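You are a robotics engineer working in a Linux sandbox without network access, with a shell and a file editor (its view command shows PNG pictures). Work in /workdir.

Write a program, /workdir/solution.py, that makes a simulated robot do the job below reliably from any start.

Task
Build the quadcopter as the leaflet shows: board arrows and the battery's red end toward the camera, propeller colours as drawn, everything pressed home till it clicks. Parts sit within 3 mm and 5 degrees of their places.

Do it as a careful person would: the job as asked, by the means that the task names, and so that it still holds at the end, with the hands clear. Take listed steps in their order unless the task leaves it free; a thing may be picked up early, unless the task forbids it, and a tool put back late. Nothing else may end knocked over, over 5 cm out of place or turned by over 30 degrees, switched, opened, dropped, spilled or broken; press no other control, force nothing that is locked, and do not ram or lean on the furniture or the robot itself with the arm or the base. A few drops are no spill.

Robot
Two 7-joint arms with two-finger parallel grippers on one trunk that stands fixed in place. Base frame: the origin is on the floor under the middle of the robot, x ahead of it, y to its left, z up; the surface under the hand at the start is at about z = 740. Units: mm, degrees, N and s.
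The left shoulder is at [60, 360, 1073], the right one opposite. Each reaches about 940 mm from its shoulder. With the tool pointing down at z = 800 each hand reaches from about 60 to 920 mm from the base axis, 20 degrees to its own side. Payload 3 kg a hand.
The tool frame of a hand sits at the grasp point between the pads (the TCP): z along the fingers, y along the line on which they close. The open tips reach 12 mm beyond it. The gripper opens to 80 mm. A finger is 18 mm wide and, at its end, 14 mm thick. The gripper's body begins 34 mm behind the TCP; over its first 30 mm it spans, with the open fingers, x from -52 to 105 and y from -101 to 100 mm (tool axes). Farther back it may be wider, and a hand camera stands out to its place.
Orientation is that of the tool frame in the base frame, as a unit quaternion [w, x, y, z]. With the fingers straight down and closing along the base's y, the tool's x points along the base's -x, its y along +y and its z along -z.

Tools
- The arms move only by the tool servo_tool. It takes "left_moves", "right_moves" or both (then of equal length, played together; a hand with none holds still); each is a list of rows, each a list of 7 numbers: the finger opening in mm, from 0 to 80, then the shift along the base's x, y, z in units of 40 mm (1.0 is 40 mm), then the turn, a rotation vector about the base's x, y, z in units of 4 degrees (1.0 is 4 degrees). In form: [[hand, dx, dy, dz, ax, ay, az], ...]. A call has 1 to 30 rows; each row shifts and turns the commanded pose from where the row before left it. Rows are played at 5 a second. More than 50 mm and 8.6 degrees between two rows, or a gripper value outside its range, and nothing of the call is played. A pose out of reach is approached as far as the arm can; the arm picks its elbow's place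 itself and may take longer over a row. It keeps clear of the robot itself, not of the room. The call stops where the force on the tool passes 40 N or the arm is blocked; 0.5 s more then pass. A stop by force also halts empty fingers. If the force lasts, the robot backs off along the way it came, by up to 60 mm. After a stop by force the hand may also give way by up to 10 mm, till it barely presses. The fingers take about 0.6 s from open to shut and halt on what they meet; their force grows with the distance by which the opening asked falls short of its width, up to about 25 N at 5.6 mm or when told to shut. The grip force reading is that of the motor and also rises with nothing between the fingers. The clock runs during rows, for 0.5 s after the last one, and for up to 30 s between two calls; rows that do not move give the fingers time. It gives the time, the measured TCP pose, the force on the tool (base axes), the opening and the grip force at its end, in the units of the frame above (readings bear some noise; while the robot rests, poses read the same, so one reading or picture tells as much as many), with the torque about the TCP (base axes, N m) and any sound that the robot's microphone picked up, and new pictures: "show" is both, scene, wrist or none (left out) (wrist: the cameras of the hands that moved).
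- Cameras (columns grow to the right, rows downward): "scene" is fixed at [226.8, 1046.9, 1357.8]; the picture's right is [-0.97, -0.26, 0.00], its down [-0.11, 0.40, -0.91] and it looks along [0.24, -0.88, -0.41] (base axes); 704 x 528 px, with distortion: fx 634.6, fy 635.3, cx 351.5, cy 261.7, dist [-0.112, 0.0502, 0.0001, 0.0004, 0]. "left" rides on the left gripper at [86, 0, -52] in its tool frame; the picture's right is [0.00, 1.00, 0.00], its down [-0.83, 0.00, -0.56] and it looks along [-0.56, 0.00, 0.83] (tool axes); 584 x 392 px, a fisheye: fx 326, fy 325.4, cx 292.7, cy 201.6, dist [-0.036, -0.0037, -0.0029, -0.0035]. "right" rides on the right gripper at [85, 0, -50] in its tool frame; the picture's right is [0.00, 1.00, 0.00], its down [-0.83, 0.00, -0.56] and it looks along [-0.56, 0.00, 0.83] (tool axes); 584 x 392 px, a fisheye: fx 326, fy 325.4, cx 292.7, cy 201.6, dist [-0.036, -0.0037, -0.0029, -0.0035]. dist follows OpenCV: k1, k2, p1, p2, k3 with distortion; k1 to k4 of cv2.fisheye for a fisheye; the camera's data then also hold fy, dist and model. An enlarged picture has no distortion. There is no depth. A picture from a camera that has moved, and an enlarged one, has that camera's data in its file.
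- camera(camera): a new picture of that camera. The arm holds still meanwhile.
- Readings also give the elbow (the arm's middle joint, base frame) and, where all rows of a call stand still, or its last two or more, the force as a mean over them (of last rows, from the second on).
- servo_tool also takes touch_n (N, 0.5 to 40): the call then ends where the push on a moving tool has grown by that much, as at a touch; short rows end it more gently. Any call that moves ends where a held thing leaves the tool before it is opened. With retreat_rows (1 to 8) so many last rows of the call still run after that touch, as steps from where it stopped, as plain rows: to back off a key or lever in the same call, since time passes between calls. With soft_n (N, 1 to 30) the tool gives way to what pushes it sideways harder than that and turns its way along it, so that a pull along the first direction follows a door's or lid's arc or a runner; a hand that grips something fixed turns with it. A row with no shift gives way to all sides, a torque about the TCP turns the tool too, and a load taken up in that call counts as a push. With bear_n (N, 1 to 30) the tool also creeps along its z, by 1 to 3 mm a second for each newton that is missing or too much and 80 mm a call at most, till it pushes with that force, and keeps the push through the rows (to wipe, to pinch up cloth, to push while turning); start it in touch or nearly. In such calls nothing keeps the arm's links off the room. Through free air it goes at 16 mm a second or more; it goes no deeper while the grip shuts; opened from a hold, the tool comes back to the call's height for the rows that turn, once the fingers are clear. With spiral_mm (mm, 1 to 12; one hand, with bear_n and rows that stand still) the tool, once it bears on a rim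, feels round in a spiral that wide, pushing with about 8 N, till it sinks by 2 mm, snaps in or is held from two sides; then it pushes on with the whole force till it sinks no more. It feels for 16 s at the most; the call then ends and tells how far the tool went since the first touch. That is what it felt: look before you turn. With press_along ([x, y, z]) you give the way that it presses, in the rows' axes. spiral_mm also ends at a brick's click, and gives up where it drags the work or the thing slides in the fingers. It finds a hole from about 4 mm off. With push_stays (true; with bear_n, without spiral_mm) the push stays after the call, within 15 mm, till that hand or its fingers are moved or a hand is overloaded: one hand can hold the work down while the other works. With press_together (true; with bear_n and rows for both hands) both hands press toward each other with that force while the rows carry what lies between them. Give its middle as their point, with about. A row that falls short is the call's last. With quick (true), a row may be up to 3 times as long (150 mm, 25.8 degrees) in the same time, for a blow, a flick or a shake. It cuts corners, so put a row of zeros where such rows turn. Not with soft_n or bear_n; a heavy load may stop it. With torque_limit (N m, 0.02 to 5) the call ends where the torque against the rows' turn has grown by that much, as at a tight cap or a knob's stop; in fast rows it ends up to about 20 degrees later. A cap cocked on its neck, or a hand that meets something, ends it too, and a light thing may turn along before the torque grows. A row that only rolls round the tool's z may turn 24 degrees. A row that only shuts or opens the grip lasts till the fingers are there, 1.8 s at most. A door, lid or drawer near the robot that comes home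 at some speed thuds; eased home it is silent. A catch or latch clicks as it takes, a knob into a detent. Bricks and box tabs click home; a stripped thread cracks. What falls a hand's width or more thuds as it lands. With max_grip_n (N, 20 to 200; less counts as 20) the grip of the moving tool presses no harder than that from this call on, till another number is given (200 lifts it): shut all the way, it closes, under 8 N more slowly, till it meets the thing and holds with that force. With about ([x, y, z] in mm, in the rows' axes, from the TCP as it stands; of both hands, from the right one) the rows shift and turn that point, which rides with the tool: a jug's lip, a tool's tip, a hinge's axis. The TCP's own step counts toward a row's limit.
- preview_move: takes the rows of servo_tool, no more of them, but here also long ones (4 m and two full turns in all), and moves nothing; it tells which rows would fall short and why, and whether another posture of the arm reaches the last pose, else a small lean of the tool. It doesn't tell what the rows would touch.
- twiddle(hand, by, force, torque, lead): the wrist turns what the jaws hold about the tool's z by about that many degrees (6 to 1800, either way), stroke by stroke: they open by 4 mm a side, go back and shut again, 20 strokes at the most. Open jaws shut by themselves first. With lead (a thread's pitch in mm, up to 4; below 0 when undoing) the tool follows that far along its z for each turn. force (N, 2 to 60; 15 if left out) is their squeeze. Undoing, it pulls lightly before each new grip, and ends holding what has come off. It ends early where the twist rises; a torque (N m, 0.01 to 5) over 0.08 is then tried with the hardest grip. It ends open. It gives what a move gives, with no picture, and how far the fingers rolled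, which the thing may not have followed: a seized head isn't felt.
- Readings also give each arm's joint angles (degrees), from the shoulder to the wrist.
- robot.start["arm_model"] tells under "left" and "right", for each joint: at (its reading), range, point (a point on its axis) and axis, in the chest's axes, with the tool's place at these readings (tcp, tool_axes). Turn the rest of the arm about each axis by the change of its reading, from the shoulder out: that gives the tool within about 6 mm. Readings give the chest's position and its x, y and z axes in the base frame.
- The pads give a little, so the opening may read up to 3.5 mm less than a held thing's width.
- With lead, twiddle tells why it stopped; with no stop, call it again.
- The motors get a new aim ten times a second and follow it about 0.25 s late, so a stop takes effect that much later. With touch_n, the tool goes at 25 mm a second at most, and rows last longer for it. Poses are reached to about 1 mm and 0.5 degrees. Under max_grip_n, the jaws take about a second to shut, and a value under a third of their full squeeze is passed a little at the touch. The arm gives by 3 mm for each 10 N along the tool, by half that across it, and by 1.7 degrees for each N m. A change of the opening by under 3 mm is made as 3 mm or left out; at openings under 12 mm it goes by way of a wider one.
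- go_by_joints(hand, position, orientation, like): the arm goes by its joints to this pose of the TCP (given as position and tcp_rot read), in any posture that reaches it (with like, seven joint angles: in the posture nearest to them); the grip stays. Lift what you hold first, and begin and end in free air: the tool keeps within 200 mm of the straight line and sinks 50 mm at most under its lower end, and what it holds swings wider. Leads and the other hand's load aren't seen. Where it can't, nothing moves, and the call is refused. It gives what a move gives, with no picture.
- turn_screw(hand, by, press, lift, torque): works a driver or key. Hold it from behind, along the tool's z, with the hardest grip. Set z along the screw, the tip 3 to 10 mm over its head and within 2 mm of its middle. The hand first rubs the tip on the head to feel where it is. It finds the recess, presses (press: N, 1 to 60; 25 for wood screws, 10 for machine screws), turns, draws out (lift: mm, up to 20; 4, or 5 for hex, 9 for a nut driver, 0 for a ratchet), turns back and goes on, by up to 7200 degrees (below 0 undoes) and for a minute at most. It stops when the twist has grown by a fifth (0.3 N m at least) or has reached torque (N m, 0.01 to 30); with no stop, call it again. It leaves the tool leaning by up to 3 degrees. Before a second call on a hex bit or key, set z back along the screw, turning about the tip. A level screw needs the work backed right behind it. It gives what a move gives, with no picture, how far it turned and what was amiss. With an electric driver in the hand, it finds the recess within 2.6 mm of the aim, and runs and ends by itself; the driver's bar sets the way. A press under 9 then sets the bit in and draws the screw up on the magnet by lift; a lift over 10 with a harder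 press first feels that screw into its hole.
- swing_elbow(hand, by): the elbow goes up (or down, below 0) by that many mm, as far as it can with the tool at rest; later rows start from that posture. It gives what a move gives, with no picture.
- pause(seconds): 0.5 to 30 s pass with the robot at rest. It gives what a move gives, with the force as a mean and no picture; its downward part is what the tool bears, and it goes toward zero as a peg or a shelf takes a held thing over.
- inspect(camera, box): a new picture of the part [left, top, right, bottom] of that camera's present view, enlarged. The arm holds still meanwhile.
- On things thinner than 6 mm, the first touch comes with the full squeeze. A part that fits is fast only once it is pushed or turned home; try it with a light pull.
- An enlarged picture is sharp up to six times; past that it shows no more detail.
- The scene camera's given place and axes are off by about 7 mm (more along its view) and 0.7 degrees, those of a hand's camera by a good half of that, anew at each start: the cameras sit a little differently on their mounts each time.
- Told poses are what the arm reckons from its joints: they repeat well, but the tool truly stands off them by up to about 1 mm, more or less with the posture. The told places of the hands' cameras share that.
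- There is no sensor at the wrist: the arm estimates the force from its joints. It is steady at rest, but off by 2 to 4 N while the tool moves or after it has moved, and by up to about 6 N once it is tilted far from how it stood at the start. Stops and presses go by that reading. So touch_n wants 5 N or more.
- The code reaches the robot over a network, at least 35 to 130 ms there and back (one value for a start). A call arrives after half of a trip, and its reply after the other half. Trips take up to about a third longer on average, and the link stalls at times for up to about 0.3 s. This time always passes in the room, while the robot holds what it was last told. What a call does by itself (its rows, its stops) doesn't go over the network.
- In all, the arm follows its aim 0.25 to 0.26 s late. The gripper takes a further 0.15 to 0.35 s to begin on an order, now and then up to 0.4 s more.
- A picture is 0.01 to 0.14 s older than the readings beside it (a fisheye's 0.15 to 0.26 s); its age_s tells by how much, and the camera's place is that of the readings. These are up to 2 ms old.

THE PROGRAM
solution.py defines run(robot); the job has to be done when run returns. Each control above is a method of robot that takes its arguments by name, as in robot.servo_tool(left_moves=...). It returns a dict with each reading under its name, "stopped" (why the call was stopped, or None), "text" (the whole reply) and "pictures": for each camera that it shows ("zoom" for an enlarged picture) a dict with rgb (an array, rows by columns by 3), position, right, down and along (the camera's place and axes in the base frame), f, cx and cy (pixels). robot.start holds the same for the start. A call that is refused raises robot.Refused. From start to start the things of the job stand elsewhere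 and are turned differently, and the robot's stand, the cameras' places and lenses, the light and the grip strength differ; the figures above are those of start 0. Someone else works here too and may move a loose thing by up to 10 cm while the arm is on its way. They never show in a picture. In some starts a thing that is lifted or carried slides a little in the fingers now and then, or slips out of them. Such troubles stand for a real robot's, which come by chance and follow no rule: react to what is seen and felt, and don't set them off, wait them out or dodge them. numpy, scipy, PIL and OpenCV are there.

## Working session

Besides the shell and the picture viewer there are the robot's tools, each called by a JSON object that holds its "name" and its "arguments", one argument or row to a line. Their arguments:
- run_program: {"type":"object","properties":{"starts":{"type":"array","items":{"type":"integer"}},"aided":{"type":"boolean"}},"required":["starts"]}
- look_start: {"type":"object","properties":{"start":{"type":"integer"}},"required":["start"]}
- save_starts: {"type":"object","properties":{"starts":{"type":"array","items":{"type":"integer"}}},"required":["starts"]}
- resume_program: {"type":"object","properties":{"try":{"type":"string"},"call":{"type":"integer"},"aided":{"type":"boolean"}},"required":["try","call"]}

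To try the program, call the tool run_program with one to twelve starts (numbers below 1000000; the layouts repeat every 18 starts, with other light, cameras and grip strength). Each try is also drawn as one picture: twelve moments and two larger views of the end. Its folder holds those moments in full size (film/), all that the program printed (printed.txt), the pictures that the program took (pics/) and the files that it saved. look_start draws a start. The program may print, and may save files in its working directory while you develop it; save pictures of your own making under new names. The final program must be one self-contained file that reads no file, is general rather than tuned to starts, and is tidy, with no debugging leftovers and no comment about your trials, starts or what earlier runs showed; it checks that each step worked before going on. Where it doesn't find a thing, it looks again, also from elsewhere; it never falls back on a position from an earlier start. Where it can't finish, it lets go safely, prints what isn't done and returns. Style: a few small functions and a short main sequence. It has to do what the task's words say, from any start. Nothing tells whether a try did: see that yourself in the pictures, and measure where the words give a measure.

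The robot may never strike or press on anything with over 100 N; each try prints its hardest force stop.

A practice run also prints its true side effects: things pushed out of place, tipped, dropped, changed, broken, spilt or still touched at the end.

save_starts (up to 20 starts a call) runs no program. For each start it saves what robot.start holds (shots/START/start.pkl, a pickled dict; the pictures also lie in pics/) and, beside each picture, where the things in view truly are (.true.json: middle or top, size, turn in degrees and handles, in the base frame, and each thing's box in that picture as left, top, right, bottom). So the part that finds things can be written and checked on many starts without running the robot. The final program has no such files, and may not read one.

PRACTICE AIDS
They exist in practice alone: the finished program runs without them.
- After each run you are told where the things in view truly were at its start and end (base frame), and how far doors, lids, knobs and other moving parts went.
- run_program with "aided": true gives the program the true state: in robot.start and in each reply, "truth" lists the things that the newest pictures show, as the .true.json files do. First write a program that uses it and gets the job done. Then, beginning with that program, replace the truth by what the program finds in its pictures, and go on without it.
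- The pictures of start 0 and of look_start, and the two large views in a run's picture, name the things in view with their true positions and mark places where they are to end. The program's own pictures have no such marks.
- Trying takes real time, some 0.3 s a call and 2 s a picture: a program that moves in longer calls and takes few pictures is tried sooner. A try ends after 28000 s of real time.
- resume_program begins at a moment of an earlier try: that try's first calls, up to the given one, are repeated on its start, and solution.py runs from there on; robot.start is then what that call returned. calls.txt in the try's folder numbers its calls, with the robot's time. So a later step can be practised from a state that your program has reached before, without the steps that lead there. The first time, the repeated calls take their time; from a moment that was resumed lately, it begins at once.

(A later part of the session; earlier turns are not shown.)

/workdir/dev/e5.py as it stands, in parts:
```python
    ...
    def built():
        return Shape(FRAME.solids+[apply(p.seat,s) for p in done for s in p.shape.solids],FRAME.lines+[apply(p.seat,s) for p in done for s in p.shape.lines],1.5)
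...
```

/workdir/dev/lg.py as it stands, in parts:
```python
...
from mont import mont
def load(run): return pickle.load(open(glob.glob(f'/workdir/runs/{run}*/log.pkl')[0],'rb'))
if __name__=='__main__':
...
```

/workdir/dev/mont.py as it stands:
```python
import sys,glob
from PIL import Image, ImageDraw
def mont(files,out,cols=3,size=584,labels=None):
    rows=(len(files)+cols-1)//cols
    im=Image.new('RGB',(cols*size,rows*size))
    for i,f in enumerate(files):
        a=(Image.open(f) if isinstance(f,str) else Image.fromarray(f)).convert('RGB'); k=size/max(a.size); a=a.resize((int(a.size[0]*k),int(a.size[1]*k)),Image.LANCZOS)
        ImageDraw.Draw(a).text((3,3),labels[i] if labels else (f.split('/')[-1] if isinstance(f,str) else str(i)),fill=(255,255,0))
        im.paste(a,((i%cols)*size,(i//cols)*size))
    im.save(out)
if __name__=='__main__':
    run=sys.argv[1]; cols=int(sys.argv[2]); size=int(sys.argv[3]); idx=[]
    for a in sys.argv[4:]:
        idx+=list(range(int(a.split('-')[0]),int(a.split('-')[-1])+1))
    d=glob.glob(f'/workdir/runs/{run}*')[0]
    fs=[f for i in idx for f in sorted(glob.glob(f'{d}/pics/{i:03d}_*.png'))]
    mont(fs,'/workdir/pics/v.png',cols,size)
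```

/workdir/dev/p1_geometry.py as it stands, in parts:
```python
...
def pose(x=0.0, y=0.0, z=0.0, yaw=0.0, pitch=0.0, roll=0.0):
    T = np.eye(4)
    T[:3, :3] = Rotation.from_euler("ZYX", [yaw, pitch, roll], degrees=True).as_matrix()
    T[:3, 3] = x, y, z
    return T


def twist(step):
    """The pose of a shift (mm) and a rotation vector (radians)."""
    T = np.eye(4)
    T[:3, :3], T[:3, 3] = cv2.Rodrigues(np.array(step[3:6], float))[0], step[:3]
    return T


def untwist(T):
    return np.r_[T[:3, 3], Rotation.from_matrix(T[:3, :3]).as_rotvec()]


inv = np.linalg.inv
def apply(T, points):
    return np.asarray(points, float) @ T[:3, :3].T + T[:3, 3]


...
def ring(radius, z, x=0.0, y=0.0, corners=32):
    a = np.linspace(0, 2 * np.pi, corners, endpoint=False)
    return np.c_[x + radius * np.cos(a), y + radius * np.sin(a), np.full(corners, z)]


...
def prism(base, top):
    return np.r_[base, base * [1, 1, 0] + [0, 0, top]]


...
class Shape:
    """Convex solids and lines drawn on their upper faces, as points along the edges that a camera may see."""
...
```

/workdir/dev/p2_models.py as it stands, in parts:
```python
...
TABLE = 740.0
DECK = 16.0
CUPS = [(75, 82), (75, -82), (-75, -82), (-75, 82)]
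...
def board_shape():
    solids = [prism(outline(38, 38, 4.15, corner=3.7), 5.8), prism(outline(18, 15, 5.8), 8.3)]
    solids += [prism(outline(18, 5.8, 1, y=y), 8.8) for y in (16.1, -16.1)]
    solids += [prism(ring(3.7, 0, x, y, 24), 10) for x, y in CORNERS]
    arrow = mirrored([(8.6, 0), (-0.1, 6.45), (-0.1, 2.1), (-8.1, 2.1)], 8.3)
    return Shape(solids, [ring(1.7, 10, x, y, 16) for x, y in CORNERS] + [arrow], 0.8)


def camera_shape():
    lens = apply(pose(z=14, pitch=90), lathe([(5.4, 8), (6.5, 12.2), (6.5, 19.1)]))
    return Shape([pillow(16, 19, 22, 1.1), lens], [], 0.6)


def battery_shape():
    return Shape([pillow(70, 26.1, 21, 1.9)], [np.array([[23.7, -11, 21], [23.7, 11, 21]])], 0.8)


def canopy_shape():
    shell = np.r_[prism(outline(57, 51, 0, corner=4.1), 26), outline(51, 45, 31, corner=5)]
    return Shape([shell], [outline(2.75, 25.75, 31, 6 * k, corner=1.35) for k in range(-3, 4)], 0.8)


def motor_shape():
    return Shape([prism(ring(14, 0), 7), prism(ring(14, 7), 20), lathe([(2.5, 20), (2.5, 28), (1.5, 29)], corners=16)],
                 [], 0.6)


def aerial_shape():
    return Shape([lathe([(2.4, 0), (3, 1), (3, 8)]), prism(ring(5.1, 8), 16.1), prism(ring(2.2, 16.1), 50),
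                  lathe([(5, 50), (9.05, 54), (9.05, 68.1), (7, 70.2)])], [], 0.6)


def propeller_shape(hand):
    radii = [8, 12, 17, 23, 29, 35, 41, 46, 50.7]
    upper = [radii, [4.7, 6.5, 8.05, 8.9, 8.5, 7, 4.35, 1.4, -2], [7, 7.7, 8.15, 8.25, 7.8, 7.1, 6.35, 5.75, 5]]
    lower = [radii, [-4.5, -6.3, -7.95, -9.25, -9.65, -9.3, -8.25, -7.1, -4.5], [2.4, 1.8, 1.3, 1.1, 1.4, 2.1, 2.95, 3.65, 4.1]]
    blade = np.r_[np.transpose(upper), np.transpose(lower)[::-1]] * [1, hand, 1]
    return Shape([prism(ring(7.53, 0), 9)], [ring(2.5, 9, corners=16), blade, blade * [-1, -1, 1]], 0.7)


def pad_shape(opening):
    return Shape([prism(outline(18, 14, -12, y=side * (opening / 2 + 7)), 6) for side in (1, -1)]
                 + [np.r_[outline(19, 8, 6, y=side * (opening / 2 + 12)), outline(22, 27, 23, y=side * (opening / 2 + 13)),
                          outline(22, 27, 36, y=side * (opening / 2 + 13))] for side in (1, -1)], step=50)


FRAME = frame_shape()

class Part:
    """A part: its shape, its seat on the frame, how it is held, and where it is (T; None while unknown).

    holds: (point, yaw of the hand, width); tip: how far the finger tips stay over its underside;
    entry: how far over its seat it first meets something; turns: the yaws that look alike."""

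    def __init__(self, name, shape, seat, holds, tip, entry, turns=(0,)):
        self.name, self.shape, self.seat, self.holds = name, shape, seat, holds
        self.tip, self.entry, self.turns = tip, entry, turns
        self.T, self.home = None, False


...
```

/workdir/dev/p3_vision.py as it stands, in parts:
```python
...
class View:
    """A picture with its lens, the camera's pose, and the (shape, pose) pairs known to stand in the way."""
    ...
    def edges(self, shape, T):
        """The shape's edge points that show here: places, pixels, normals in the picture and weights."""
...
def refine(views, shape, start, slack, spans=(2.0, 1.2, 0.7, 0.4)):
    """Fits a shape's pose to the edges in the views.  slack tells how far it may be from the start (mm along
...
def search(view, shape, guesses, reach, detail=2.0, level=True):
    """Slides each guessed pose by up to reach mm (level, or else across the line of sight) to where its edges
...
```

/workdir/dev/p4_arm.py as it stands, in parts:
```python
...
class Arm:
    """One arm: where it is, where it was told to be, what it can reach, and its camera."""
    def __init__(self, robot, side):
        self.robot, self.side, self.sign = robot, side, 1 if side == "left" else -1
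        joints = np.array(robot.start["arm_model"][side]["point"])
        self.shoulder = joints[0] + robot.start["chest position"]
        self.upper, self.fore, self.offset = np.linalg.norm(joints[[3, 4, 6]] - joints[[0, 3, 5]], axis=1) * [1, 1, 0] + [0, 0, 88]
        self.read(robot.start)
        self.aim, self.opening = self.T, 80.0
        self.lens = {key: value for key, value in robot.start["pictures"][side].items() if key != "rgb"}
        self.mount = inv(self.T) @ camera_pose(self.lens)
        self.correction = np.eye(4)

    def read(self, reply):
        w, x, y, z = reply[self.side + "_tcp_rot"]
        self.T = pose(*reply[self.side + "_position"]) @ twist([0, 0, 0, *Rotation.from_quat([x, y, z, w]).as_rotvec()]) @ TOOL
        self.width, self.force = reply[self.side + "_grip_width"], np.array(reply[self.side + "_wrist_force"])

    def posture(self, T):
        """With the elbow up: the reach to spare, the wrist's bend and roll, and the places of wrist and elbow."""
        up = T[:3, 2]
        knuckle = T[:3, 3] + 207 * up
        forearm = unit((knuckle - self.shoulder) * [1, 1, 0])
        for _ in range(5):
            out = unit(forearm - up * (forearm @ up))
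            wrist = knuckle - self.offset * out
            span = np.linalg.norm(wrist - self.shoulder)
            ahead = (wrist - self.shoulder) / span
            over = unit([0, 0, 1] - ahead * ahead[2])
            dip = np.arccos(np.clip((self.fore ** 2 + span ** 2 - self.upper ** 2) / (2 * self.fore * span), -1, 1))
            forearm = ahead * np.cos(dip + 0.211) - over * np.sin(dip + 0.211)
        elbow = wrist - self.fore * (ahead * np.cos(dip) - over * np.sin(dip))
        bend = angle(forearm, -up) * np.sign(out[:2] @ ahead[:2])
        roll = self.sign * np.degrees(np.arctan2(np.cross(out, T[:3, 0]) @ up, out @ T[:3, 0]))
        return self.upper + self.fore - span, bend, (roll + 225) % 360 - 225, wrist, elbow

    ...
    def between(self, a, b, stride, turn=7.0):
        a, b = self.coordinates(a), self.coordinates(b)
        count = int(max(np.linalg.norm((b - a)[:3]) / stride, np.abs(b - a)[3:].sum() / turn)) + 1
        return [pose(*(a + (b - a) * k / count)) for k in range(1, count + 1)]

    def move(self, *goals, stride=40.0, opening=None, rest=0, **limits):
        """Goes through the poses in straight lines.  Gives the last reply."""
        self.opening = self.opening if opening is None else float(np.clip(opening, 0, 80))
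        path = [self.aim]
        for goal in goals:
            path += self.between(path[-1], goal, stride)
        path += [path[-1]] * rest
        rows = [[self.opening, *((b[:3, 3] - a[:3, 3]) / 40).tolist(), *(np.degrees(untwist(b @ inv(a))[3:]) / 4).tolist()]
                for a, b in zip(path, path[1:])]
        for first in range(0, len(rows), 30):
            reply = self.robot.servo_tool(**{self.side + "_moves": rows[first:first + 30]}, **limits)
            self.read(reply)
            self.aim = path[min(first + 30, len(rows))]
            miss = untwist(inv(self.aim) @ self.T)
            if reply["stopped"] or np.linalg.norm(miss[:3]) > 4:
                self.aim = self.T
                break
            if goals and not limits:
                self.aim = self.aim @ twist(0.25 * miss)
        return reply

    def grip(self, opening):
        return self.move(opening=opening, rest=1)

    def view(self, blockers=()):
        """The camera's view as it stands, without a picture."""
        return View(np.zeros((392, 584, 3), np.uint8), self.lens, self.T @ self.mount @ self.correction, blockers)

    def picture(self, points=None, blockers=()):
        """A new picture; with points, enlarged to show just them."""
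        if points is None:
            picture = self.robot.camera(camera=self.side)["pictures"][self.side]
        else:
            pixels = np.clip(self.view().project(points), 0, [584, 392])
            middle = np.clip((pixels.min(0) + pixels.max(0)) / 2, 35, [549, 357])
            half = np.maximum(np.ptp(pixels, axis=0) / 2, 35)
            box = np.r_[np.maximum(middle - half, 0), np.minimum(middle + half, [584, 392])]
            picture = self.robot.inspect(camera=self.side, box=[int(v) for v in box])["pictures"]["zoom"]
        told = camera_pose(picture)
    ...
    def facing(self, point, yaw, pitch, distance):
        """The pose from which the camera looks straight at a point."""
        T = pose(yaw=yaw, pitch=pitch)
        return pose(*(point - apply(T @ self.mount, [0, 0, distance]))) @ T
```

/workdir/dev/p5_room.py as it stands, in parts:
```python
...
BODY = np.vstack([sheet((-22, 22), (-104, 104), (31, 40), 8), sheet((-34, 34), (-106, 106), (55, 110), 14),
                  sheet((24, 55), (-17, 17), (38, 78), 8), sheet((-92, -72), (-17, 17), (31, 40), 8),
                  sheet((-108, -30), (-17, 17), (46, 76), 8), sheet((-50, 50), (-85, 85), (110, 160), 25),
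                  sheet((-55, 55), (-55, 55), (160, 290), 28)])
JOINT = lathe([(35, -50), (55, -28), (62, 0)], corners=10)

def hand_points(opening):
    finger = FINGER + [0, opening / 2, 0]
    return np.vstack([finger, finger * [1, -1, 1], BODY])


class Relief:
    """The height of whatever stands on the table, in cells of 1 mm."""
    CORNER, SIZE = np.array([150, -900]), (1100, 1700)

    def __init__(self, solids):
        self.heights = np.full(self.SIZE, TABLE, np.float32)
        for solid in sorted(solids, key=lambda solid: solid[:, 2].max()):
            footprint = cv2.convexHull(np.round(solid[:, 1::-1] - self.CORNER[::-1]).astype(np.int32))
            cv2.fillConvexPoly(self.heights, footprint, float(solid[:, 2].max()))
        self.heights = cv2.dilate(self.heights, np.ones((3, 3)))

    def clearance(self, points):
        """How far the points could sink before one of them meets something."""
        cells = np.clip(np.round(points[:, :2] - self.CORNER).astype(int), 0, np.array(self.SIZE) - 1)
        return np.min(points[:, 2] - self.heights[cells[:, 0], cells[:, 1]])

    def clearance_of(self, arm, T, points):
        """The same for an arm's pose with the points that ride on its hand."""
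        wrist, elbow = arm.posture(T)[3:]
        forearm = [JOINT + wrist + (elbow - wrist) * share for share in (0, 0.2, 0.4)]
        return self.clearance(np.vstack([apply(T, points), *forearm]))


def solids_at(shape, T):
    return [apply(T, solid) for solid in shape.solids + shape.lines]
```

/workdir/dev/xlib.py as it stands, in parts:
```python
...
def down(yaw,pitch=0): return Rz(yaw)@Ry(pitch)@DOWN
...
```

```bash
cd /workdir/dev; mkdir -p old; cp p*.py old/
python3 - <<'E'
s=open('p2_models.py').read()
s=s[:s.index('class Part:')]
s+='''class Kind:
    """A kind of part.  holds: (point, line of closing, width, least height of the finger tips) for putting it in;
    spare: more of them, good for moving it on the table; entry: how far over its seat it first meets something;
    turns: the yaws that look alike."""

    def __init__(self, name, shape, holds, spare, entry, turns=(0,)):
        self.name, self.shape, self.holds, self.spare, self.entry, self.turns = name, shape, holds, spare, entry, turns


def across(yaws, width, tip, x=0):
    return [((x, 0, 0), pose(yaw=yaw)[:3, 1], width, tip) for yaw in yaws]


ROUND = range(0, 360, 20)
GREEN = Kind("green board", board_shape(), across([0], 38, 3.4), across([90], 38, 1.2), 25)
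PURPLE = Kind("purple board", board_shape(), across([0], 38, 1.5), across([90], 38, 1.2), 15)
CAMERA = Kind("camera", camera_shape(), across([0], 19, 6.8), across([90], 27, 3, 5.5), 5)
BATTERY = Kind("battery", battery_shape(), across([0], 26, 7.8), across([90], 70, 3), 6)
CANOPY = Kind("canopy", canopy_shape(), across([0], 51, 7.8), across([90], 57, 5), 25, (0, 180))
MOTOR = Kind("motor", motor_shape(), across(range(0, 180, 20), 28, 7.8), [], 6, ROUND)
AERIAL = Kind("aerial", aerial_shape(), [((0, 0, 61), (0, 1, 0), 18, 1.5)],
              [((0, 0, 35), (0, 0, 1), 70, 1), ((0, 0, 40), (0, 1, 0), 4.4, 1)], 8, ROUND)
ORANGE, BLUE = (Kind(colour + " propeller", propeller_shape(hand), across([0, -9, 9], 15, 1.4), [], 9, (0, 180))
                for colour, hand in (("orange", 1), ("blue", -1)))

# The leaflet: each step lists (kind, seat on the frame).
STEPS = [[(GREEN, pose(30, 0, DECK))], [(PURPLE, pose(30, 0, DECK + 10))], [(CAMERA, pose(76, 0, DECK))],
         [(BATTERY, pose(-39.5, 0, DECK))], [(CANOPY, pose(30, 0, DECK))],
         [(MOTOR, pose(x, y, DECK)) for x, y in CUPS], [(AERIAL, pose(-91, 0, 18))],
         [(kind, pose(x, y, DECK + 20)) for kind, (x, y) in zip([ORANGE, BLUE] * 2, CUPS)]]
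'''
open('p2_models.py','w').write(s)

s=open('p4_arm.py').read()
s=s.replace("""        self.upper, self.fore, self.offset = np.linalg.norm(joints[[3, 4, 6]] - joints[[0, 3, 5]], axis=1) * [1, 1, 0] + [0, 0, 88]
""","""        self.upper, self.fore = np.linalg.norm(joints[[3, 4]] - joints[[0, 3]], axis=1)
""").replace("knuckle - self.offset * out","knuckle - 88 * out")
s=s.replace("self.aim, self.opening = self.T, 80.0","self.aim, self.opening, self.sounds = self.T, 80.0, \"\"")
a=s.index("    def move("); b=s.index("    def view(")
s=s[:a]+'''    def move(self, *goals, stride=40.0, opening=None, rest=0, **limits):
        """Goes through the poses in straight lines.  Tells whether nothing stopped it."""
        self.opening = self.opening if opening is None else float(np.clip(opening, 0, 80))
        path = [self.aim]
        for goal in goals:
            path += self.between(path[-1], goal, stride)
        path += [path[-1]] * rest
        rows = [[self.opening, *((b[:3, 3] - a[:3, 3]) / 40).tolist(), *(np.degrees(untwist(b @ inv(a))[3:]) / 4).tolist()]
                for a, b in zip(path, path[1:])]
        for first in range(0, len(rows), 30):
            reply = self.robot.servo_tool(**{self.side + "_moves": rows[first:first + 30]}, **limits)
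            self.read(reply)
            self.sounds += str(reply.get("heard") or "")
            self.aim = path[min(first + 30, len(rows))]
            miss = untwist(inv(self.aim) @ self.T)
            tell(self, reply, miss, limits)  #dev
            if reply["stopped"] or "bear_n" in limits or np.linalg.norm(miss[:3]) > 6:
                self.aim = self.T
                return False
            if goals and not limits:
                self.aim = self.aim @ twist(0.35 * miss)
        return True

    def settle(self, goal):
        """Goes to a pose nearby, and once more while it stands off sideways."""
        for _ in range(3):
            self.move(goal, rest=1)
            if np.linalg.norm((self.T - goal)[:2, 3]) < 0.45:
                break

    def grip(self, opening):
        self.move(opening=opening, rest=1)

    def bear(self, force, **options):
        """Presses straight down."""
        self.move(rest=8, bear_n=force, press_along=[0, 0, -1], **options)

'''+s[b:]
open('p4_arm.py','w').write(s)

s=open('p5_room.py').read()
s=s[:s.index('class Relief:')]
s+='''class Relief:
    """The height of whatever stands on the table, in cells of 1 mm."""
    CORNER, SIZE = np.array([150, -900]), (1100, 1700)

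    def __init__(self, ground, solids):
        heights = np.full(self.SIZE, TABLE, np.float32)
        for solid in sorted(solids, key=lambda solid: solid[:, 2].max()):
            footprint = cv2.convexHull(np.round(solid[:, 1::-1] - self.CORNER[::-1]).astype(np.int32))
            cv2.fillConvexPoly(heights, footprint, float(solid[:, 2].max()))
        heights = np.maximum(heights, ground)
        self.heights = {margin: cv2.dilate(heights, np.ones((2 * margin + 1,) * 2, np.uint8)) for margin in (1, 6)}

    def clearance(self, points, margin=1):
        """How far the points could sink before one of them comes within the margin of something."""
        cells = np.clip(np.round(points[:, :2] - self.CORNER).astype(int), 0, np.array(self.SIZE) - 1)
        return np.min(points[:, 2] - self.heights[margin][cells[:, 0], cells[:, 1]])

    def cost(self, arm, T, width):
        """How awkward a pose of the hand round something so wide is; infinite where the arm can't take it."""
        ease = min(arm.ease(T), arm.ease(pose(z=50) @ T))
        if ease < 0 or self.clearance(arm_points(arm, T, hand_points(width), hand_points(width + PLAY))) < 0.3:
            return np.inf
        crowded = self.clearance(arm_points(arm, T, hand_points(width + PLAY)), 6) < 0.3
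        return max(0, 35 - ease) + 12 * crowded + 0.05 * abs(arm.posture(T)[2] + 45)


def solids_at(shape, T):
    return [apply(T, solid) for solid in shape.solids + shape.lines]


class Piece:
    """A loose part and where it lies."""

    def __init__(self, kind, T):
        self.kind, self.T = kind, T


class Bench:
    """What is known of the table: the frame with the parts in it, the loose pieces, and what else stands there."""

    def __init__(self):
        self.frame, self.built, self.fitted, self.loose, self.pegs, self.ground = None, FRAME, [], [], [], TABLE

    def fit(self, kind, seat):
        self.fitted.append((kind, seat))
        self.built = Shape(self.built.solids + [apply(seat, solid) for solid in kind.shape.solids],
                           self.built.lines + [apply(seat, line) for line in kind.shape.lines], 1.5)

    def relief(self, without=None):
        solids = solids_at(self.built, self.frame) + self.pegs
        for piece in self.loose:
            solids += solids_at(piece.kind.shape, piece.T) if piece is not without else []
        return Relief(self.ground, solids)
'''
s=s.replace('''    return np.vstack([finger, finger * [1, -1, 1], BODY])
''','''    return np.vstack([finger, finger * [1, -1, 1], BODY])


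def arm_points(arm, T, *riders):
    """Points on the forearm, and those that ride on the hand, for a pose of the hand."""
    wrist, elbow = arm.posture(T)[3:]
    return np.vstack([apply(T, np.vstack(riders))] + [JOINT + wrist + (elbow - wrist) * k for k in (0, 0.2, 0.4)])
''').replace("JOINT = lathe","PLAY = 11    # how much wider than a part the fingers open\nJOINT = lathe")
open('p5_room.py','w').write(s)
E
cat > p6_plan.py <<'E'


# ---------------------------------------------------------------- planning grasps and ways

TILTS = (0, 12, -12, 22, -22, 32, 40)


class Grasp:
    """An arm's hold on a piece: the hand's pose in the piece's own frame, and the width between the pads."""

    def __init__(self, arm, G, width, cost):
        self.arm, self.G, self.width, self.cost = arm, G, width, cost


def grasps(arms, T, holds, floor):
    """All the ways to take something that lies at T by these holds, the upright ones first."""
    found = []
    for tilt, (point, line, width, tip), flip in itertools.product(TILTS, holds, (0, 180)):
        line = T[:3, :3] @ line
        if abs(line[2]) < 0.2:
            pad, a = apply(T, point), np.radians(abs(tilt))
            pad[2] = max(pad[2], floor + tip + 9 * (np.cos(a) + np.sin(a)))
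            H = pose(*pad, np.degrees(np.arctan2(-line[0], line[1])) + flip, tilt) @ pose(z=3)
            found += [Grasp(arm, inv(T) @ H, width, 1.2 * abs(tilt) + 3 * holds.index((point, *holds[0][1:])) * 0) for arm in arms]
    return found
E
echo
```

```text
(no output)
```

```bash
cd /workdir/dev
python3 - <<'E'
s=open('p5_room.py').read()
a=s.index("    def cost(self"); b=s.index("def solids_at")
s=s[:a]+'''    def cost(self, arm, T, width):
        """How awkward a pose of the hand round something so wide is; infinite where the arm can't take it."""
        key = arm.side, width, *np.round(T[:3] * [50, 50, 50, 2]).ravel()
        if key not in self.costs:
            self.costs[key], ease = np.inf, min(arm.ease(T), arm.ease(pose(z=50) @ T))
            points = arm_points(arm, T, hand_points(width), hand_points(min(width + PLAY, 80))) if ease > 0 else None
            if ease > 0 and self.clearance(points) > 0.2:
                self.costs[key] = (lean_cost(T) + max(0, 30 - ease) + 12 * (self.clearance(points, 6) < 0.2)
                                   + 0.04 * abs(arm.posture(T)[2] + 45))
        return self.costs[key]


def lean_cost(T):
    return 0.03 * np.degrees(np.arccos(min(T[2, 2], 1))) ** 2


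'''+s[b:]
s=s.replace("for margin in (1, 6)}\n","for margin in (1, 6)}\n        self.costs = {}\n")
open('p5_room.py','w').write(s)
E
cat > p6_plan.py <<'E'


# ---------------------------------------------------------------- planning grasps and ways

TILTS = (0, 12, -12, 22, -22, 32, 40)


class Grasp:
    """An arm's hold on a piece: the hand's pose in the piece's own frame (G), and the width between the pads."""

    def __init__(self, arm, piece, G, width):
        self.arm, self.piece, self.G, self.width = arm, piece, G, width

    def cost(self, relief, T):
        return relief.cost(self.arm, T @ self.G, self.width)

    def load(self):
        """The piece's corners in the hand's frame."""
        return apply(inv(self.G), self.piece.kind.shape.points)


def grasps(arms, piece, holds):
    """The ways to take a piece by these holds, the upright ones first."""
    floor = apply(piece.T, piece.kind.shape.corners)[:, 2].min()
    for tilt, (point, line, width, tip), flip in itertools.product(TILTS, holds, (0, 180)):
        line, pad, a = piece.T[:3, :3] @ line, apply(piece.T, point), np.radians(abs(tilt))
        if abs(line[2]) < 0.2:
            pad[2] = max(pad[2], floor + tip + 9 * (np.cos(a) + np.sin(a)))
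            hand = pose(*pad, np.degrees(np.arctan2(-line[0], line[1])) + flip, tilt) @ pose(z=3)
            yield from (Grasp(arm, piece, inv(piece.T) @ hand, width) for arm in arms)


def best_turn(relief, grasp, frame, seat):
    """The cost and the seat, turned the way that suits the hand best."""
    seats = [seat @ pose(yaw=turn) for turn in grasp.piece.kind.turns]
    return min(((grasp.cost(relief, frame @ turned), turned) for turned in seats), key=lambda option: option[0])


def plan_direct(bench, arms, piece, seat):
    """The cheapest (cost, grasp, seat) that brings a piece to its seat in one go."""
    relief, best = bench.relief(piece), (np.inf, None, None)
    for grasp in grasps(arms, piece, piece.kind.holds):
        if lean_cost(piece.T @ grasp.G) < best[0] and grasp.cost(relief, piece.T) < best[0]:
            cost, turned = best_turn(relief, grasp, bench.frame, seat)
            best = min(best, (cost + grasp.cost(relief, piece.T), grasp, turned), key=lambda option: option[0])
    return best


def free_spots(relief, radius):
    """Bare places on the table, those that both hands reach best first."""
    spots = sorted(itertools.product(range(380, 700, 35), range(-315, 320, 35)), key=lambda s: np.hypot(s[0] - 480, s[1]))
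    disc = np.vstack([ring(r, TABLE + 1) for r in np.linspace(0, radius, 9)])
    return [spot for spot in spots if relief.clearance(disc + [*spot, 0], 6) > 0]


def plan_relay(bench, arms, piece, seat):
    """The cheapest (cost, grasp, pose) that puts a piece down where it can then be taken for its seat."""
    relief, kind, best = bench.relief(piece), piece.kind, (np.inf, None, None)

    def cheapest(options):
        return sorted((option for option in options if option[0] < np.inf), key=lambda option: option[0])[:10]

    firsts = cheapest((grasp.cost(relief, piece.T) + extra, grasp) for holds, extra in ((kind.holds, 0), (kind.spare, 25))
                      for grasp in grasps(arms, piece, holds))
    seconds = cheapest((best_turn(relief, grasp, bench.frame, seat)[0], grasp) for grasp in grasps(arms, piece, kind.holds))
    middle, floor = apply(piece.T, kind.shape.middle), apply(piece.T, kind.shape.corners)[:, 2].min()
    for count, spot in enumerate(free_spots(relief, kind.shape.radius + 18) if firsts and seconds else []):
        for yaw in range(0, 360, 30):
            T = pose(*spot, TABLE, yaw) @ pose(*-middle[:2], -floor) @ piece.T
            onward = min(cost + grasp.cost(relief, T) for cost, grasp in seconds) + 20
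            if onward < best[0]:
                best = min(best, *((onward + cost + grasp.cost(relief, T), grasp, T) for cost, grasp in firsts),
                           key=lambda option: option[0])
        if count > 3 and best[0] < np.inf:
            break
    return best


def travel(arm, relief, goal, *riders, opening=None):
    """Brings the hand to a pose in free air, no higher over the things on its way than it need be."""
    riders, ways = (hand_points(max(arm.width, opening or 0)), *riders), []
    for pull in (0, 0.3, 0.6):
        inner = [pose(*pull * ([420, 120 * arm.sign] - T[:2, 3])) @ T for T in (arm.aim, goal) if pull]
        stops = [arm.aim, *inner, goal]
        path = [arm.aim] + [T for a, b in zip(stops, stops[1:]) for T in arm.between(a, b, 12, 5)]
        clouds = [arm_points(arm, T, *riders) - [0, 0, T[2, 3]] for T in path]
        least, safe = (14 - min(relief.clearance(cloud, margin) for cloud in clouds) for margin in (1, 6))
        height = min(safe, least + 50, 1200)
        stops, path = ([pose(z=max(0, height - T[2, 3])) @ T for T in poses] for poses in (stops, path))
        ways.append((height + 60 * pull - 20 * min(0, *map(arm.ease, path)), stops))
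    return arm.move(*min(ways, key=lambda way: way[0])[1], goal, opening=opening, rest=1)
E
cat > p7_skills.py <<'E'


# ---------------------------------------------------------------- looking closely

def around(shape, T, margin):
    return np.vstack([apply(T, shape.corners) + shift for shift in margin * np.r_[np.eye(3), -np.eye(3)]])


def locate(view, shape, guesses, reach, slack, level=True, detail=2.0):
    """The best fit from any of the guesses: (pose, support)."""
    matches = search(view, shape, guesses, reach, detail, level)[:2]
    return max([(guesses[0], 0.0)] + [refine([view], shape, T, slack) for _, T in matches], key=lambda fit: fit[1])


def turned(T, shape, yaws):
    """The pose turned about the upright through the shape's middle."""
    middle = apply(T, shape.middle)
    return [pose(*middle, yaw) @ pose(*-middle) @ T for yaw in yaws]


def see_frame(bench, arm, *blockers):
    """Measures the frame again.  Tells whether it is still about where it was."""
    view = arm.picture(around(bench.built, bench.frame, 8), blockers)
    slack = [3, 3, 0.7, 0.2, 0.2, 2]
    T, support = refine([view], bench.built, bench.frame, slack, (3, 2, 1.2, 0.7, 0.5))
    if support < 0.65:
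        T, support = locate(view, bench.built, turned(bench.frame, FRAME, range(-9, 10, 3)), 25, slack, detail=1.0)
    note("frame", view, support, T, bench.frame, arm)  #dev
    if support > 0.55:
        bench.frame = T
    return support > 0.55


def see_piece(bench, arm, piece):
    """Measures a loose piece again.  Tells whether it is still about where it was."""
    shape = piece.kind.shape
    view = arm.picture(around(shape, piece.T, 12), [(bench.built, bench.frame)])
    slack = [3, 3, 0.5, 0.2, 0.2, 3] if piece.kind is not AERIAL else [0.5, 3, 3, 3, 0.5, 0.01]
    T, support = locate(view, shape, turned(piece.T, shape, (0, -5, 5)), 9, slack)
    note("piece " + piece.kind.name, view, support, T, piece.T, arm)  #dev
    if support > 0.6:
        piece.T = T
    return support > 0.6


def see_load(grasp):
    """Measures how the piece sits in the fingers.  Tells whether it is there."""
    arm, shape = grasp.arm, grasp.piece.kind.shape
    view = arm.picture(around(shape, arm.T @ inv(grasp.G), 8))
    start, slack, spans = arm.T @ inv(grasp.G), [2, 2, 2, 2, 2, 2], (2, 1.2, 0.7, 0.4, 0.25)
    T, support = refine([view], shape, start, slack, spans)
    if support < 0.75:
        guesses = [arm.T @ pose(0.56 * depth, 0, -0.83 * depth, pitch=pitch) @ inv(grasp.G)
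                   for depth in (-6, -3, 0, 3, 6) for pitch in range(-18, 19, 6)]
        other = refine([view], shape, locate(view, shape, guesses, 8, slack, False, 3.0)[0], slack, spans)
        T, support = max((T, support), other, key=lambda fit: fit[1])
    note("load " + grasp.piece.kind.name, view, support, T, start, arm)  #dev
    if support > 0.5:
        grasp.G = inv(T) @ arm.T
    return support > 0.5


def see_seat(bench, arm, kind, seat):
    """Where a part is that should be in its seat: (pose, support)."""
    view = arm.picture(around(kind.shape, bench.frame @ seat, 12), [(bench.built, bench.frame)])
    T, support = refine([view], kind.shape, bench.frame @ seat, [1, 1, 2, 2, 2, 3], (3, 2, 1.2, 0.7, 0.4))
    note("seat " + kind.name, view, support, T, bench.frame @ seat, arm)  #dev
    return T, support


# ---------------------------------------------------------------- handling

def calibrate(bench, arm):
    """Finds how the camera really sits on the hand from four views of the frame."""
    relief, middle, told, seen = bench.relief(), apply(bench.frame, [0, 0, DECK]), [], []
    ahead = np.degrees(np.arctan2(*(middle - arm.shoulder)[1::-1]))
    for yaw, pitch in [(0, 15), (70, 0), (-10, -15), (-85, 0)]:
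        stands = [arm.facing(middle, ahead + arm.sign * yaw * share, pitch - lean, 250)
                  for share in (1, 0.7, 0.4) for lean in (0, 10, 20)]
        stand = next((T for T in stands if relief.cost(arm, T, 69) < np.inf), None)
        if stand is not None and travel(arm, relief, stand):
            view = arm.picture(around(FRAME, bench.frame, 18))
            T, support = locate(view, FRAME, turned(bench.frame, FRAME, (0, -3, 3)), 14, [5, 5, 5, 2, 2, 2], detail=1.0)
            note("calib", view, support, T, bench.frame, arm)  #dev
            if support > 0.6:
                told.append(view.T @ inv(arm.correction))
                seen.append(inv(view.T) @ T)
    marks = np.array([(x, y, 22) for x, y in CUPS] + [(0, 0, 120)])

    def misfit(v):
        frame = bench.frame @ pose(*v[6:])
        return np.r_[np.ravel([apply(a @ twist(v[:6]) @ b, marks) - apply(frame, marks) for a, b in zip(told, seen)]),
                     2 * (frame[2, 3] - TABLE), 0.05 * v[:3]]

    fit = least_squares(misfit, np.zeros(10), loss="soft_l1", f_scale=0.7, x_scale=[1, 1, 1, .005, .005, .005, 1, 1, 1, .5])
    trace("calibrated", arm.side, len(seen), fit.x * [1, 1, 1, 57.3, 57.3, 57.3, 1, 1, 1, 1], np.std(fit.fun))  #dev
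    if len(seen) < 3 or np.std(fit.fun) > 0.8:
        return False
    arm.correction, bench.frame = twist(fit.x[:6]), bench.frame @ pose(*fit.x[6:])
    return True


def park(bench, arm):
    goal = pose(330, 370 * arm.sign, 1130)
    if np.linalg.norm((arm.T - goal)[:3, 3]) > 20:
        travel(arm, bench.relief(), goal)


def holding(grasp):
    return abs(grasp.arm.width - grasp.width + 1) < 3.5


def take(bench, grasp):
    """Picks a piece up.  Tells whether it is in the fingers."""
    arm, piece = grasp.arm, grasp.piece
    travel(arm, bench.relief(), pose(z=45) @ piece.T @ grasp.G, opening=min(grasp.width + PLAY, 80))
    if not see_piece(bench, arm, piece):
        return False
    goal = piece.T @ grasp.G
    arm.settle(pose(z=22) @ goal)
    arm.move(goal, stride=5, touch_n=9, rest=1)
    arm.grip(0)
    grasp.G = inv(piece.T) @ arm.T
    arm.move(pose(z=18) @ arm.aim, stride=6)
    return holding(grasp)


def release(grasp):
    arm = grasp.arm
    arm.grip(grasp.width + 8)
    arm.move(pose(z=42) @ arm.aim, stride=14, rest=1)


def set_down(bench, grasp, T):
    """Puts the held piece on the table."""
    arm = grasp.arm
    travel(arm, bench.relief(grasp.piece), pose(z=15) @ T @ grasp.G, grasp.load())
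    see_load(grasp)
    arm.move(pose(z=-1) @ T @ grasp.G, stride=3, touch_n=6, rest=1)
    grasp.piece.T = T
    release(grasp)


def clicks(arm, forces):
    """Presses harder and harder until something clicks."""
    for force in forces:
        arm.bear(force)
        if "snap" in arm.sounds:
            break
    return "snap" in arm.sounds


def put_in(bench, grasp, seat):
    """Brings the held piece over its seat, lowers it and presses it home."""
    arm, kind = grasp.arm, grasp.piece.kind
    travel(arm, bench.relief(grasp.piece), pose(z=kind.entry + 22) @ bench.frame @ seat @ grasp.G, grasp.load())
    for height in (kind.entry + 6, kind.entry + 2):
        see_load(grasp)
        see_frame(bench, arm, (kind.shape, arm.T @ inv(grasp.G)))
        goal = bench.frame @ seat @ grasp.G
        arm.settle(pose(z=height) @ goal)
    arm.sounds, arm.ref = "", goal
    arm.move(pose(z=-1) @ goal, stride=2.5, touch_n=7, rest=1)
    clicked = "snap" in arm.sounds or clicks(arm, (14, 20, 26, 32))
    release(grasp)
    see_frame(bench, arm, (kind.shape, bench.frame @ seat))
    see_seat(bench, arm, kind, seat)
    arm.ref = None
    return clicked
E
cat > devlog.py <<'E'


# ---- development logging
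import pickle as _pk, time as _time
np.set_printoptions(precision=2, suppress=True, linewidth=170)
LOG=[]; SPY=[None]
def desc(T): return np.r_[T[:3,3],Rotation.from_matrix(T[:3,:3]).as_euler('ZYX',degrees=True)]
class Spy:
    def __init__(s,r): s._r=r; s.start=r.start; s.Refused=r.Refused; s.n=0; s.truth={}; s.clock=0; s.note(r.start); SPY[0]=s
    def note(s,rep):
        if rep.get('truth'): s.truth=rep['truth']
        s.clock=rep.get('clock',s.clock)
    def __getattr__(s,name):
        f=getattr(s._r,name)
        def g(**k):
            rep=f(**k); s.n+=1; s.note(rep)
            return rep
        return g
def trace(*a): print(f'[{SPY[0].n if SPY[0] else 0:3d} {SPY[0].clock if SPY[0] else 0:5.0f}s]',*a)
def tell(arm,reply,miss,limits):
    ref=getattr(arm,'ref',None)
    if reply['stopped'] or reply.get('heard') or 'bear_n' in limits or ref is not None or np.linalg.norm(miss[:3])>2:
        extra=[l for l in reply['text'].split('\n') if not l.startswith(('left','right','chest','clock','stops so far'))]
        trace('   ',arm.side[0],{k:v for k,v in limits.items() if k!='press_along'},'d',(arm.T-ref)[:3,3] if ref is not None else '', 'miss',miss[:3],'F',arm.force,'w',arm.width,extra)
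def note(tag,view,support,T,start,arm,**k):
    trace('  ',tag,round(support,2),desc(inv(start)@T))
    LOG.append(dict(tag=tag,n=SPY[0].n,png=cv2.imencode('.jpg',view.rgb,[cv2.IMWRITE_JPEG_QUALITY,97])[1],lens={a:b for a,b in view.lens.items() if a!='rgb'},T=view.T,fit=T,start=start,support=support,hand=arm.T,width=arm.width,side=arm.side,**k))
def savelog(): _pk.dump(LOG,open('log.pkl','wb'))
def from_truth(bench,things):
    K={'green':GREEN,'purple':PURPLE,'black':CAMERA,'yellow':BATTERY,'red':CANOPY,'white':AERIAL,'orange':ORANGE,'blue':BLUE}
    for t in things:
        n=t['name']; x,y,z=t['centre']
        if 'frame' in n: bench.frame=pose(x,y,740,t['yaw'])@pose(4); continue
        k=MOTOR if n=='quadcopter motor' else K.get(n.split()[0])
        if k is None or 'peg' in n: continue
        T=pose(x,y,round(t['foot_top_z'][0]),t['yaw'])
        if k is CAMERA: T=T@pose(-5.5)
        if k is AERIAL: T=pose(x,y,747.2,t['yaw']-90,85.3)@pose(z=-35.1)
        if k in (ORANGE,BLUE): bench.pegs+=[prism(ring(62,TABLE,x,y),TABLE+12),prism(ring(6,TABLE,x,y),TABLE+23)]
        bench.loose.append(Piece(k,T))
def shot_truth(s):
    import json; T={}
    for c in ['scene','left','right']:
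        for t in json.load(open(f'/workdir/shots/{s}/pics/000_{c}.true.json'))['things']: T[(t['name'],tuple(t['centre']))]=t
    return list(T.values())
E
cat > core.py <<'E'
import glob,pickle,os,sys
for f in sorted(glob.glob('/workdir/dev/p[0-9]_*.py'))+['/workdir/dev/devlog.py']: exec(compile(open(f).read(),f,'exec'))
def load(run):
    L=pickle.load(open(glob.glob(f'/workdir/runs/{run}*/log.pkl')[0],'rb'))
    for e in L:
        if 'png' in e: e['view']=View(cv2.imdecode(e['png'],1),e['lens'],e['T'],[(pad_shape(e['width']),e['hand'])] if 'width' in e else [])
    return L
def draw(view,items,k=1,crop=None):
    im=cv2.resize(view.rgb,None,fx=k,fy=k,interpolation=cv2.INTER_CUBIC)
    for shape,T in items:
        _,px,_,_=view.edges(shape,T)
        for p in (px+0.5)*k-0.5: cv2.circle(im,(int(round(p[0]*8)),int(round(p[1]*8))),int(5*k),(255,0,255),-1,cv2.LINE_AA,3)
    return im
from mont import mont
KINDS={k.name:k for st in STEPS for k,_ in st}
class Fake:
    def __init__(s,n): s.start=pickle.load(open(f'/workdir/shots/{n}/start.pkl','rb'))
E
cat > t2.py <<'E'
from core import *
import time
for s in map(int,sys.argv[1:]):
    r=Fake(s); arms=[Arm(r,'left'),Arm(r,'right')]; b=Bench(); from_truth(b,shot_truth(s)); out=[]; t0=time.time()
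    for step in STEPS:
        step=list(step)
        while step:
            opts=[(plan_direct(b,arms,p,seat),p,i) for i,(k,seat) in enumerate(step) for p in b.loose if p.kind is k]
            if not opts: out.append(step[0][0].name+' unseen'); break
            (c,g,S),p,i=min(opts,key=lambda o:o[0][0]); k,seat=step.pop(i); tag=''
            if c>(150 if k is AERIAL else 60):
                c2,g2,T=plan_relay(b,arms,p,seat)
                if c2<c: tag=f' RELAY({c:.0f}>{c2:.0f} {g2.arm.side[0]} w{g2.width} t{desc(p.T@g2.G)[4]:.0f})'; p.T=T; c,g,S=plan_direct(b,arms,p,seat)
            out.append(f"{k.name[:5]} {c:.0f}"+(f"{g.arm.side[0]} t{desc(p.T@g.G)[4]:.0f}" if g else ' NONE')+tag)
            b.loose.remove(p); b.fit(k,seat)
    print(s,round(time.time()-t0,1),'; '.join(out))
E
python3 t2.py 7 0 1 2 3 4 5 6 8
```

```text
7 7.9 green 37l t12; purpl 24l t12; camer 14r t-12; batte 23l t12; canop 31r t12; motor 0r t0; motor 0r t0; motor 10r t12; motor 41l t-12; aeria 130l t32; orang 23l t12; blue  25l t12; blue  49l t-12; orang 54l t-12
0 9.8 green 33r t12; purpl 47r t12; camer 5l t0; batte 12r t12; canop 28r t0; motor 13l t12; motor 14r t12; motor 19l t12; motor 20r t12; aeria 114l t40 RELAY(240>159 r w18 t12); blue  21l t12; orang 22r t12; blue  31r t12; orang 34l t12
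1 7.3 green 30l t0; purpl 29r t0; camer 17l t-12; batte 37r t12; canop 26r t0; motor 0l t0; motor 9l t12; motor 18r t12; motor 44l t-22; aeria inf NONE; blue  22r t12; orang 23r t0; orang 33l t12; blue  42l t12
2 7.9 green 21l t12; purpl 31r t12; camer 1l t0; batte 2r t0; canop 22r t0; motor 3r t0; motor 9r t12; motor 11l t12; motor 21l t12; aeria 138l t40; orang 14r t0; blue  21r t12; blue  22l t12; orang 37l t12
3 10.0 green 70r t12; purpl 16l t0; camer 41l t-12; batte 12r t12; canop 31l t0; motor 0r t0; motor 5l t0; motor 12l t12; motor 27r t12; aeria 115l t40; orang 30r t0; blue  30r t-12; blue  32r t12; orang 40r t12
4 11.3 green 26l t0; purpl 29l t0; camer 27l t12; batte 20r t12; canop 24l t12; motor 9r t12; motor 10l t-12; motor 11r t12; motor 17l t12; aeria 114l t40 RELAY(inf>178 r w70 t12); orang 13r t0; blue  34r t12; orang 34r t12; blue  42l t12
5 8.2 green 33l t0; purpl 43r t0; camer 32r t12; batte 10r t0; canop 22r t12; motor 4l t0; motor 10l t12; motor 10r t12; motor 11l t12; aeria 122l t32; blue  17l t0; orang 21r t0; blue  25r t-12; orang 30l t12
6 7.7 green 33l t12; purpl 23r t12; camer 25l t0; batte 12r t12; canop 27l t0; motor 0r t0; motor 2l t0; motor 9r t12; motor 12l t12; aeria 116l t40; orang 28l t-12; blue  31l t12; blue  39r t12; orang 50l t12
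8 10.2 green 24l t0; purpl inf NONE; camer 24l t0; batte 15l t-12; canop 31r t0; motor 0l t0; motor 9r t12; motor 12l t12; motor 23r t12; aeria 114l t40 RELAY(inf>154 l w18 t0); orang 23r t12; blue  24r t12; blue  27l t0; orang 36l t12
```

```bash
cd /workdir/dev
cat > t3.py <<'E'
from core import *
s=7; r=Fake(s); arms=[Arm(r,'left'),Arm(r,'right')]; b=Bench(); from_truth(b,shot_truth(s))
p=[p for p in b.loose if p.kind is GREEN][0]; seat=STEPS[0][0][1]; R=b.relief(p)
for g in list(grasps(arms,p,p.kind.holds))[:12]:
    for H in (p.T@g.G,b.frame@seat@g.G):
        pts=arm_points(g.arm,H,hand_points(38),hand_points(49))
        print(g.arm.side,desc(H),np.array(g.arm.posture(H)[:3]),round(g.arm.ease(H)),round(R.clearance(pts),2),round(R.clearance(pts,6),2),R.cost(g.arm,H,38))
s=8; r=Fake(s); b=Bench(); from_truth(b,shot_truth(s))
p=[p for p in b.loose if p.kind is PURPLE][0]; R=b.relief(p)
for g in list(grasps(arms[1:],p,p.kind.holds+p.kind.spare)):
    H=p.T@g.G; print(desc(H),np.array(g.arm.posture(H)[:3]),round(g.arm.ease(H)),R.cost(g.arm,H,38))
E
python3 t3.py
```

```text
left [452.  -18.  755.4  57.    0.    0. ] [249.65  20.91 100.97] 9 3.4 3.4 26.924168644369043
left [577.87 123.65 771.4  167.     0.     0.  ] [ 228.98   25.18 -168.46] 13 0.8 -21.6 33.75586764983481
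right [452.  -18.  755.4  57.    0.    0. ] [273.23  18.28 -15.89] 6 3.4 3.4 24.8840353848404
right [577.87 123.65 771.4  167.     0.     0.  ] [  91.62   42.83 -123.95] 31 0.8 -21.6 15.158063266340157
left [ 452.   -18.   755.4 -123.     0.     0. ] [249.65  20.91 -79.03] 9 3.4 3.4 22.446914436817117
left [577.87 123.65 771.4  -13.     0.     0.  ] [228.98  25.18  11.54] 13 0.8 -21.6 31.078722968762158
right [ 452.   -18.   755.4 -123.     0.     0. ] [ 273.23   18.28 -195.89] 4 3.4 3.4 31.92530911922686
right [577.87 123.65 771.4  -13.     0.     0.  ] [91.62 42.83 56.05] 31 0.8 -21.6 16.041936733659842
left [452.34 -17.48 757.01  57.    12.    -0.  ] [247.2   22.44  71.13] 10 3.92 3.92 28.521888340717467
left [577.26 123.79 773.01 167.    12.     0.  ] [ 262.51    7.48 -155.93] -5 1.32 -18.67 inf
right [452.34 -17.48 757.01  57.    12.    -0.  ] [233.49  36.28 -10.72] 24 3.92 3.92 11.415123097957677
right [577.26 123.79 773.01 167.    12.     0.  ] [ 110.58   33.91 -108.13] 22 1.32 -18.67 26.93050318701255
left [ 451.66  -18.52  757.01 -123.     12.      0.  ] [235.62  28.31 -55.13] 16 3.92 3.92 18.41460683897515
left [578.48 123.51 773.01 -13.    12.    -0.  ] [187.44  43.43   8.41] 31 1.32 -18.67 18.456500898592125
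right [ 451.66  -18.52  757.01 -123.     12.      0.  ] [ 305.58    3.72 -193.42] -8 3.92 3.92 inf
right [578.48 123.51 773.01 -13.    12.    -0.  ] [66.54 55.61 46.7 ] 44 1.32 -18.67 19.98806250857458
left [451.66 -18.52 757.01  57.   -12.     0.  ] [235.62  28.31 124.87] -15 3.92 3.92 inf
left [578.48 123.51 773.01 167.   -12.     0.  ] [ 187.44   43.43 -171.59] 28 1.32 -18.67 22.970976636604544
right [451.66 -18.52 757.01  57.   -12.     0.  ] [305.58   3.72 -13.42] -8 3.92 3.92 inf
right [578.48 123.51 773.01 167.   -12.     0.  ] [  66.54   55.61 -133.3 ] 44 1.32 -18.67 19.851937491425403
left [ 452.34  -17.48  757.01 -123.    -12.      0.  ] [ 247.2    22.44 -108.87] 10 3.92 3.92 26.43136750101115
left [577.26 123.79 773.01 -13.   -12.     0.  ] [262.51   7.48  24.07] -5 1.32 -18.67 inf
right [ 452.34  -17.48  757.01 -123.    -12.      0.  ] [ 233.49   36.28 -190.72] 9 3.92 3.92 31.513658394119815
right [577.26 123.79 773.01 -13.   -12.     0.  ] [110.58  33.91  71.87] 22 1.32 -18.67 29.080248918908232
[847.  -27.  753.5  47.    0.    0. ] [-55.36  69.55 -24.06] -57 inf
[ 847.   -27.   753.5 -133.     0.     0. ] [ -55.36   69.55 -204.06] -57 inf
[847.  -27.  753.2 137.    0.    0. ] [ -55.4    69.53 -114.06] -57 inf
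[847.  -27.  753.2 -43.    0.    0. ] [-55.4   69.53  65.94] -57 inf
[847.43 -26.54 755.11  47.    12.    -0.  ] [-94.82  82.06 -21.88] -97 inf
[ 846.57  -27.46  755.11 -133.     12.      0.  ] [ -20.9    56.9  -207.77] -23 inf
[846.54 -26.57 754.81 137.    12.     0.  ] [ -40.49   64.72 -107.  ] -42 inf
[847.46 -27.43 754.81 -43.    12.     0.  ] [-73.62  75.83  60.34] -76 inf
[846.57 -27.46 755.11  47.   -12.     0.  ] [-20.9   56.9  -27.77] -23 inf
[ 847.43  -26.54  755.11 -133.    -12.      0.  ] [ -94.82   82.06 -201.88] -97 inf
[847.46 -27.43 754.81 137.   -12.     0.  ] [ -73.62   75.83 -119.66] -76 inf
[846.54 -26.57 754.81 -43.   -12.     0.  ] [-40.49  64.72  73.  ] -42 inf
[847.77 -26.18 756.    47.    22.     0.  ] [-130.34   92.04  -20.88] -132 inf
[ 846.23  -27.82  756.   -133.     22.      0.  ] [   1.99   42.5  -213.84] -14 inf
[846.18 -26.23 755.7  137.    22.     0.  ] [ -31.34   61.99 -100.14] -33 inf
[847.82 -27.77 755.7  -43.    22.     0.  ] [-91.23  81.68  56.8 ] -93 inf
[846.23 -27.82 756.    47.   -22.     0.  ] [  1.99  42.5  -33.84] 0 inf
[ 847.77  -26.18  756.   -133.    -22.      0.  ] [-130.34   92.04 -200.88] -132 inf
[847.82 -27.77 755.7  137.   -22.     0.  ] [ -91.23   81.68 -123.2 ] -93 inf
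[846.18 -26.23 755.7  -43.   -22.     0.  ] [-31.34  61.99  79.86] -33 inf
[848.08 -25.84 756.45  47.    32.     0.  ] [-166.87  101.61  -20.45] -169 inf
[ 845.92  -28.16  756.45 -133.     32.      0.  ] [ 17.09  25.86 131.48] -21 inf
[845.84 -25.92 756.15 137.    32.     0.  ] [-25.31  60.67 -92.66] -27 inf
[848.16 -28.08 756.15 -43.    32.    -0.  ] [-110.46   87.83   54.2 ] -112 inf
[848.32 -25.59 756.48  47.    40.     0.  ] [-196.03  108.98  -20.48] -198 inf
[ 845.68  -28.41  756.48 -133.     40.      0.  ] [ 23.48  18.94 117.34] -7 inf
[845.59 -25.68 756.18 137.    40.     0.  ] [-22.75  60.72 -86.5 ] -25 inf
[848.41 -28.32 756.18 -43.    40.     0.  ] [-126.61   92.85   52.73] -129 inf
```

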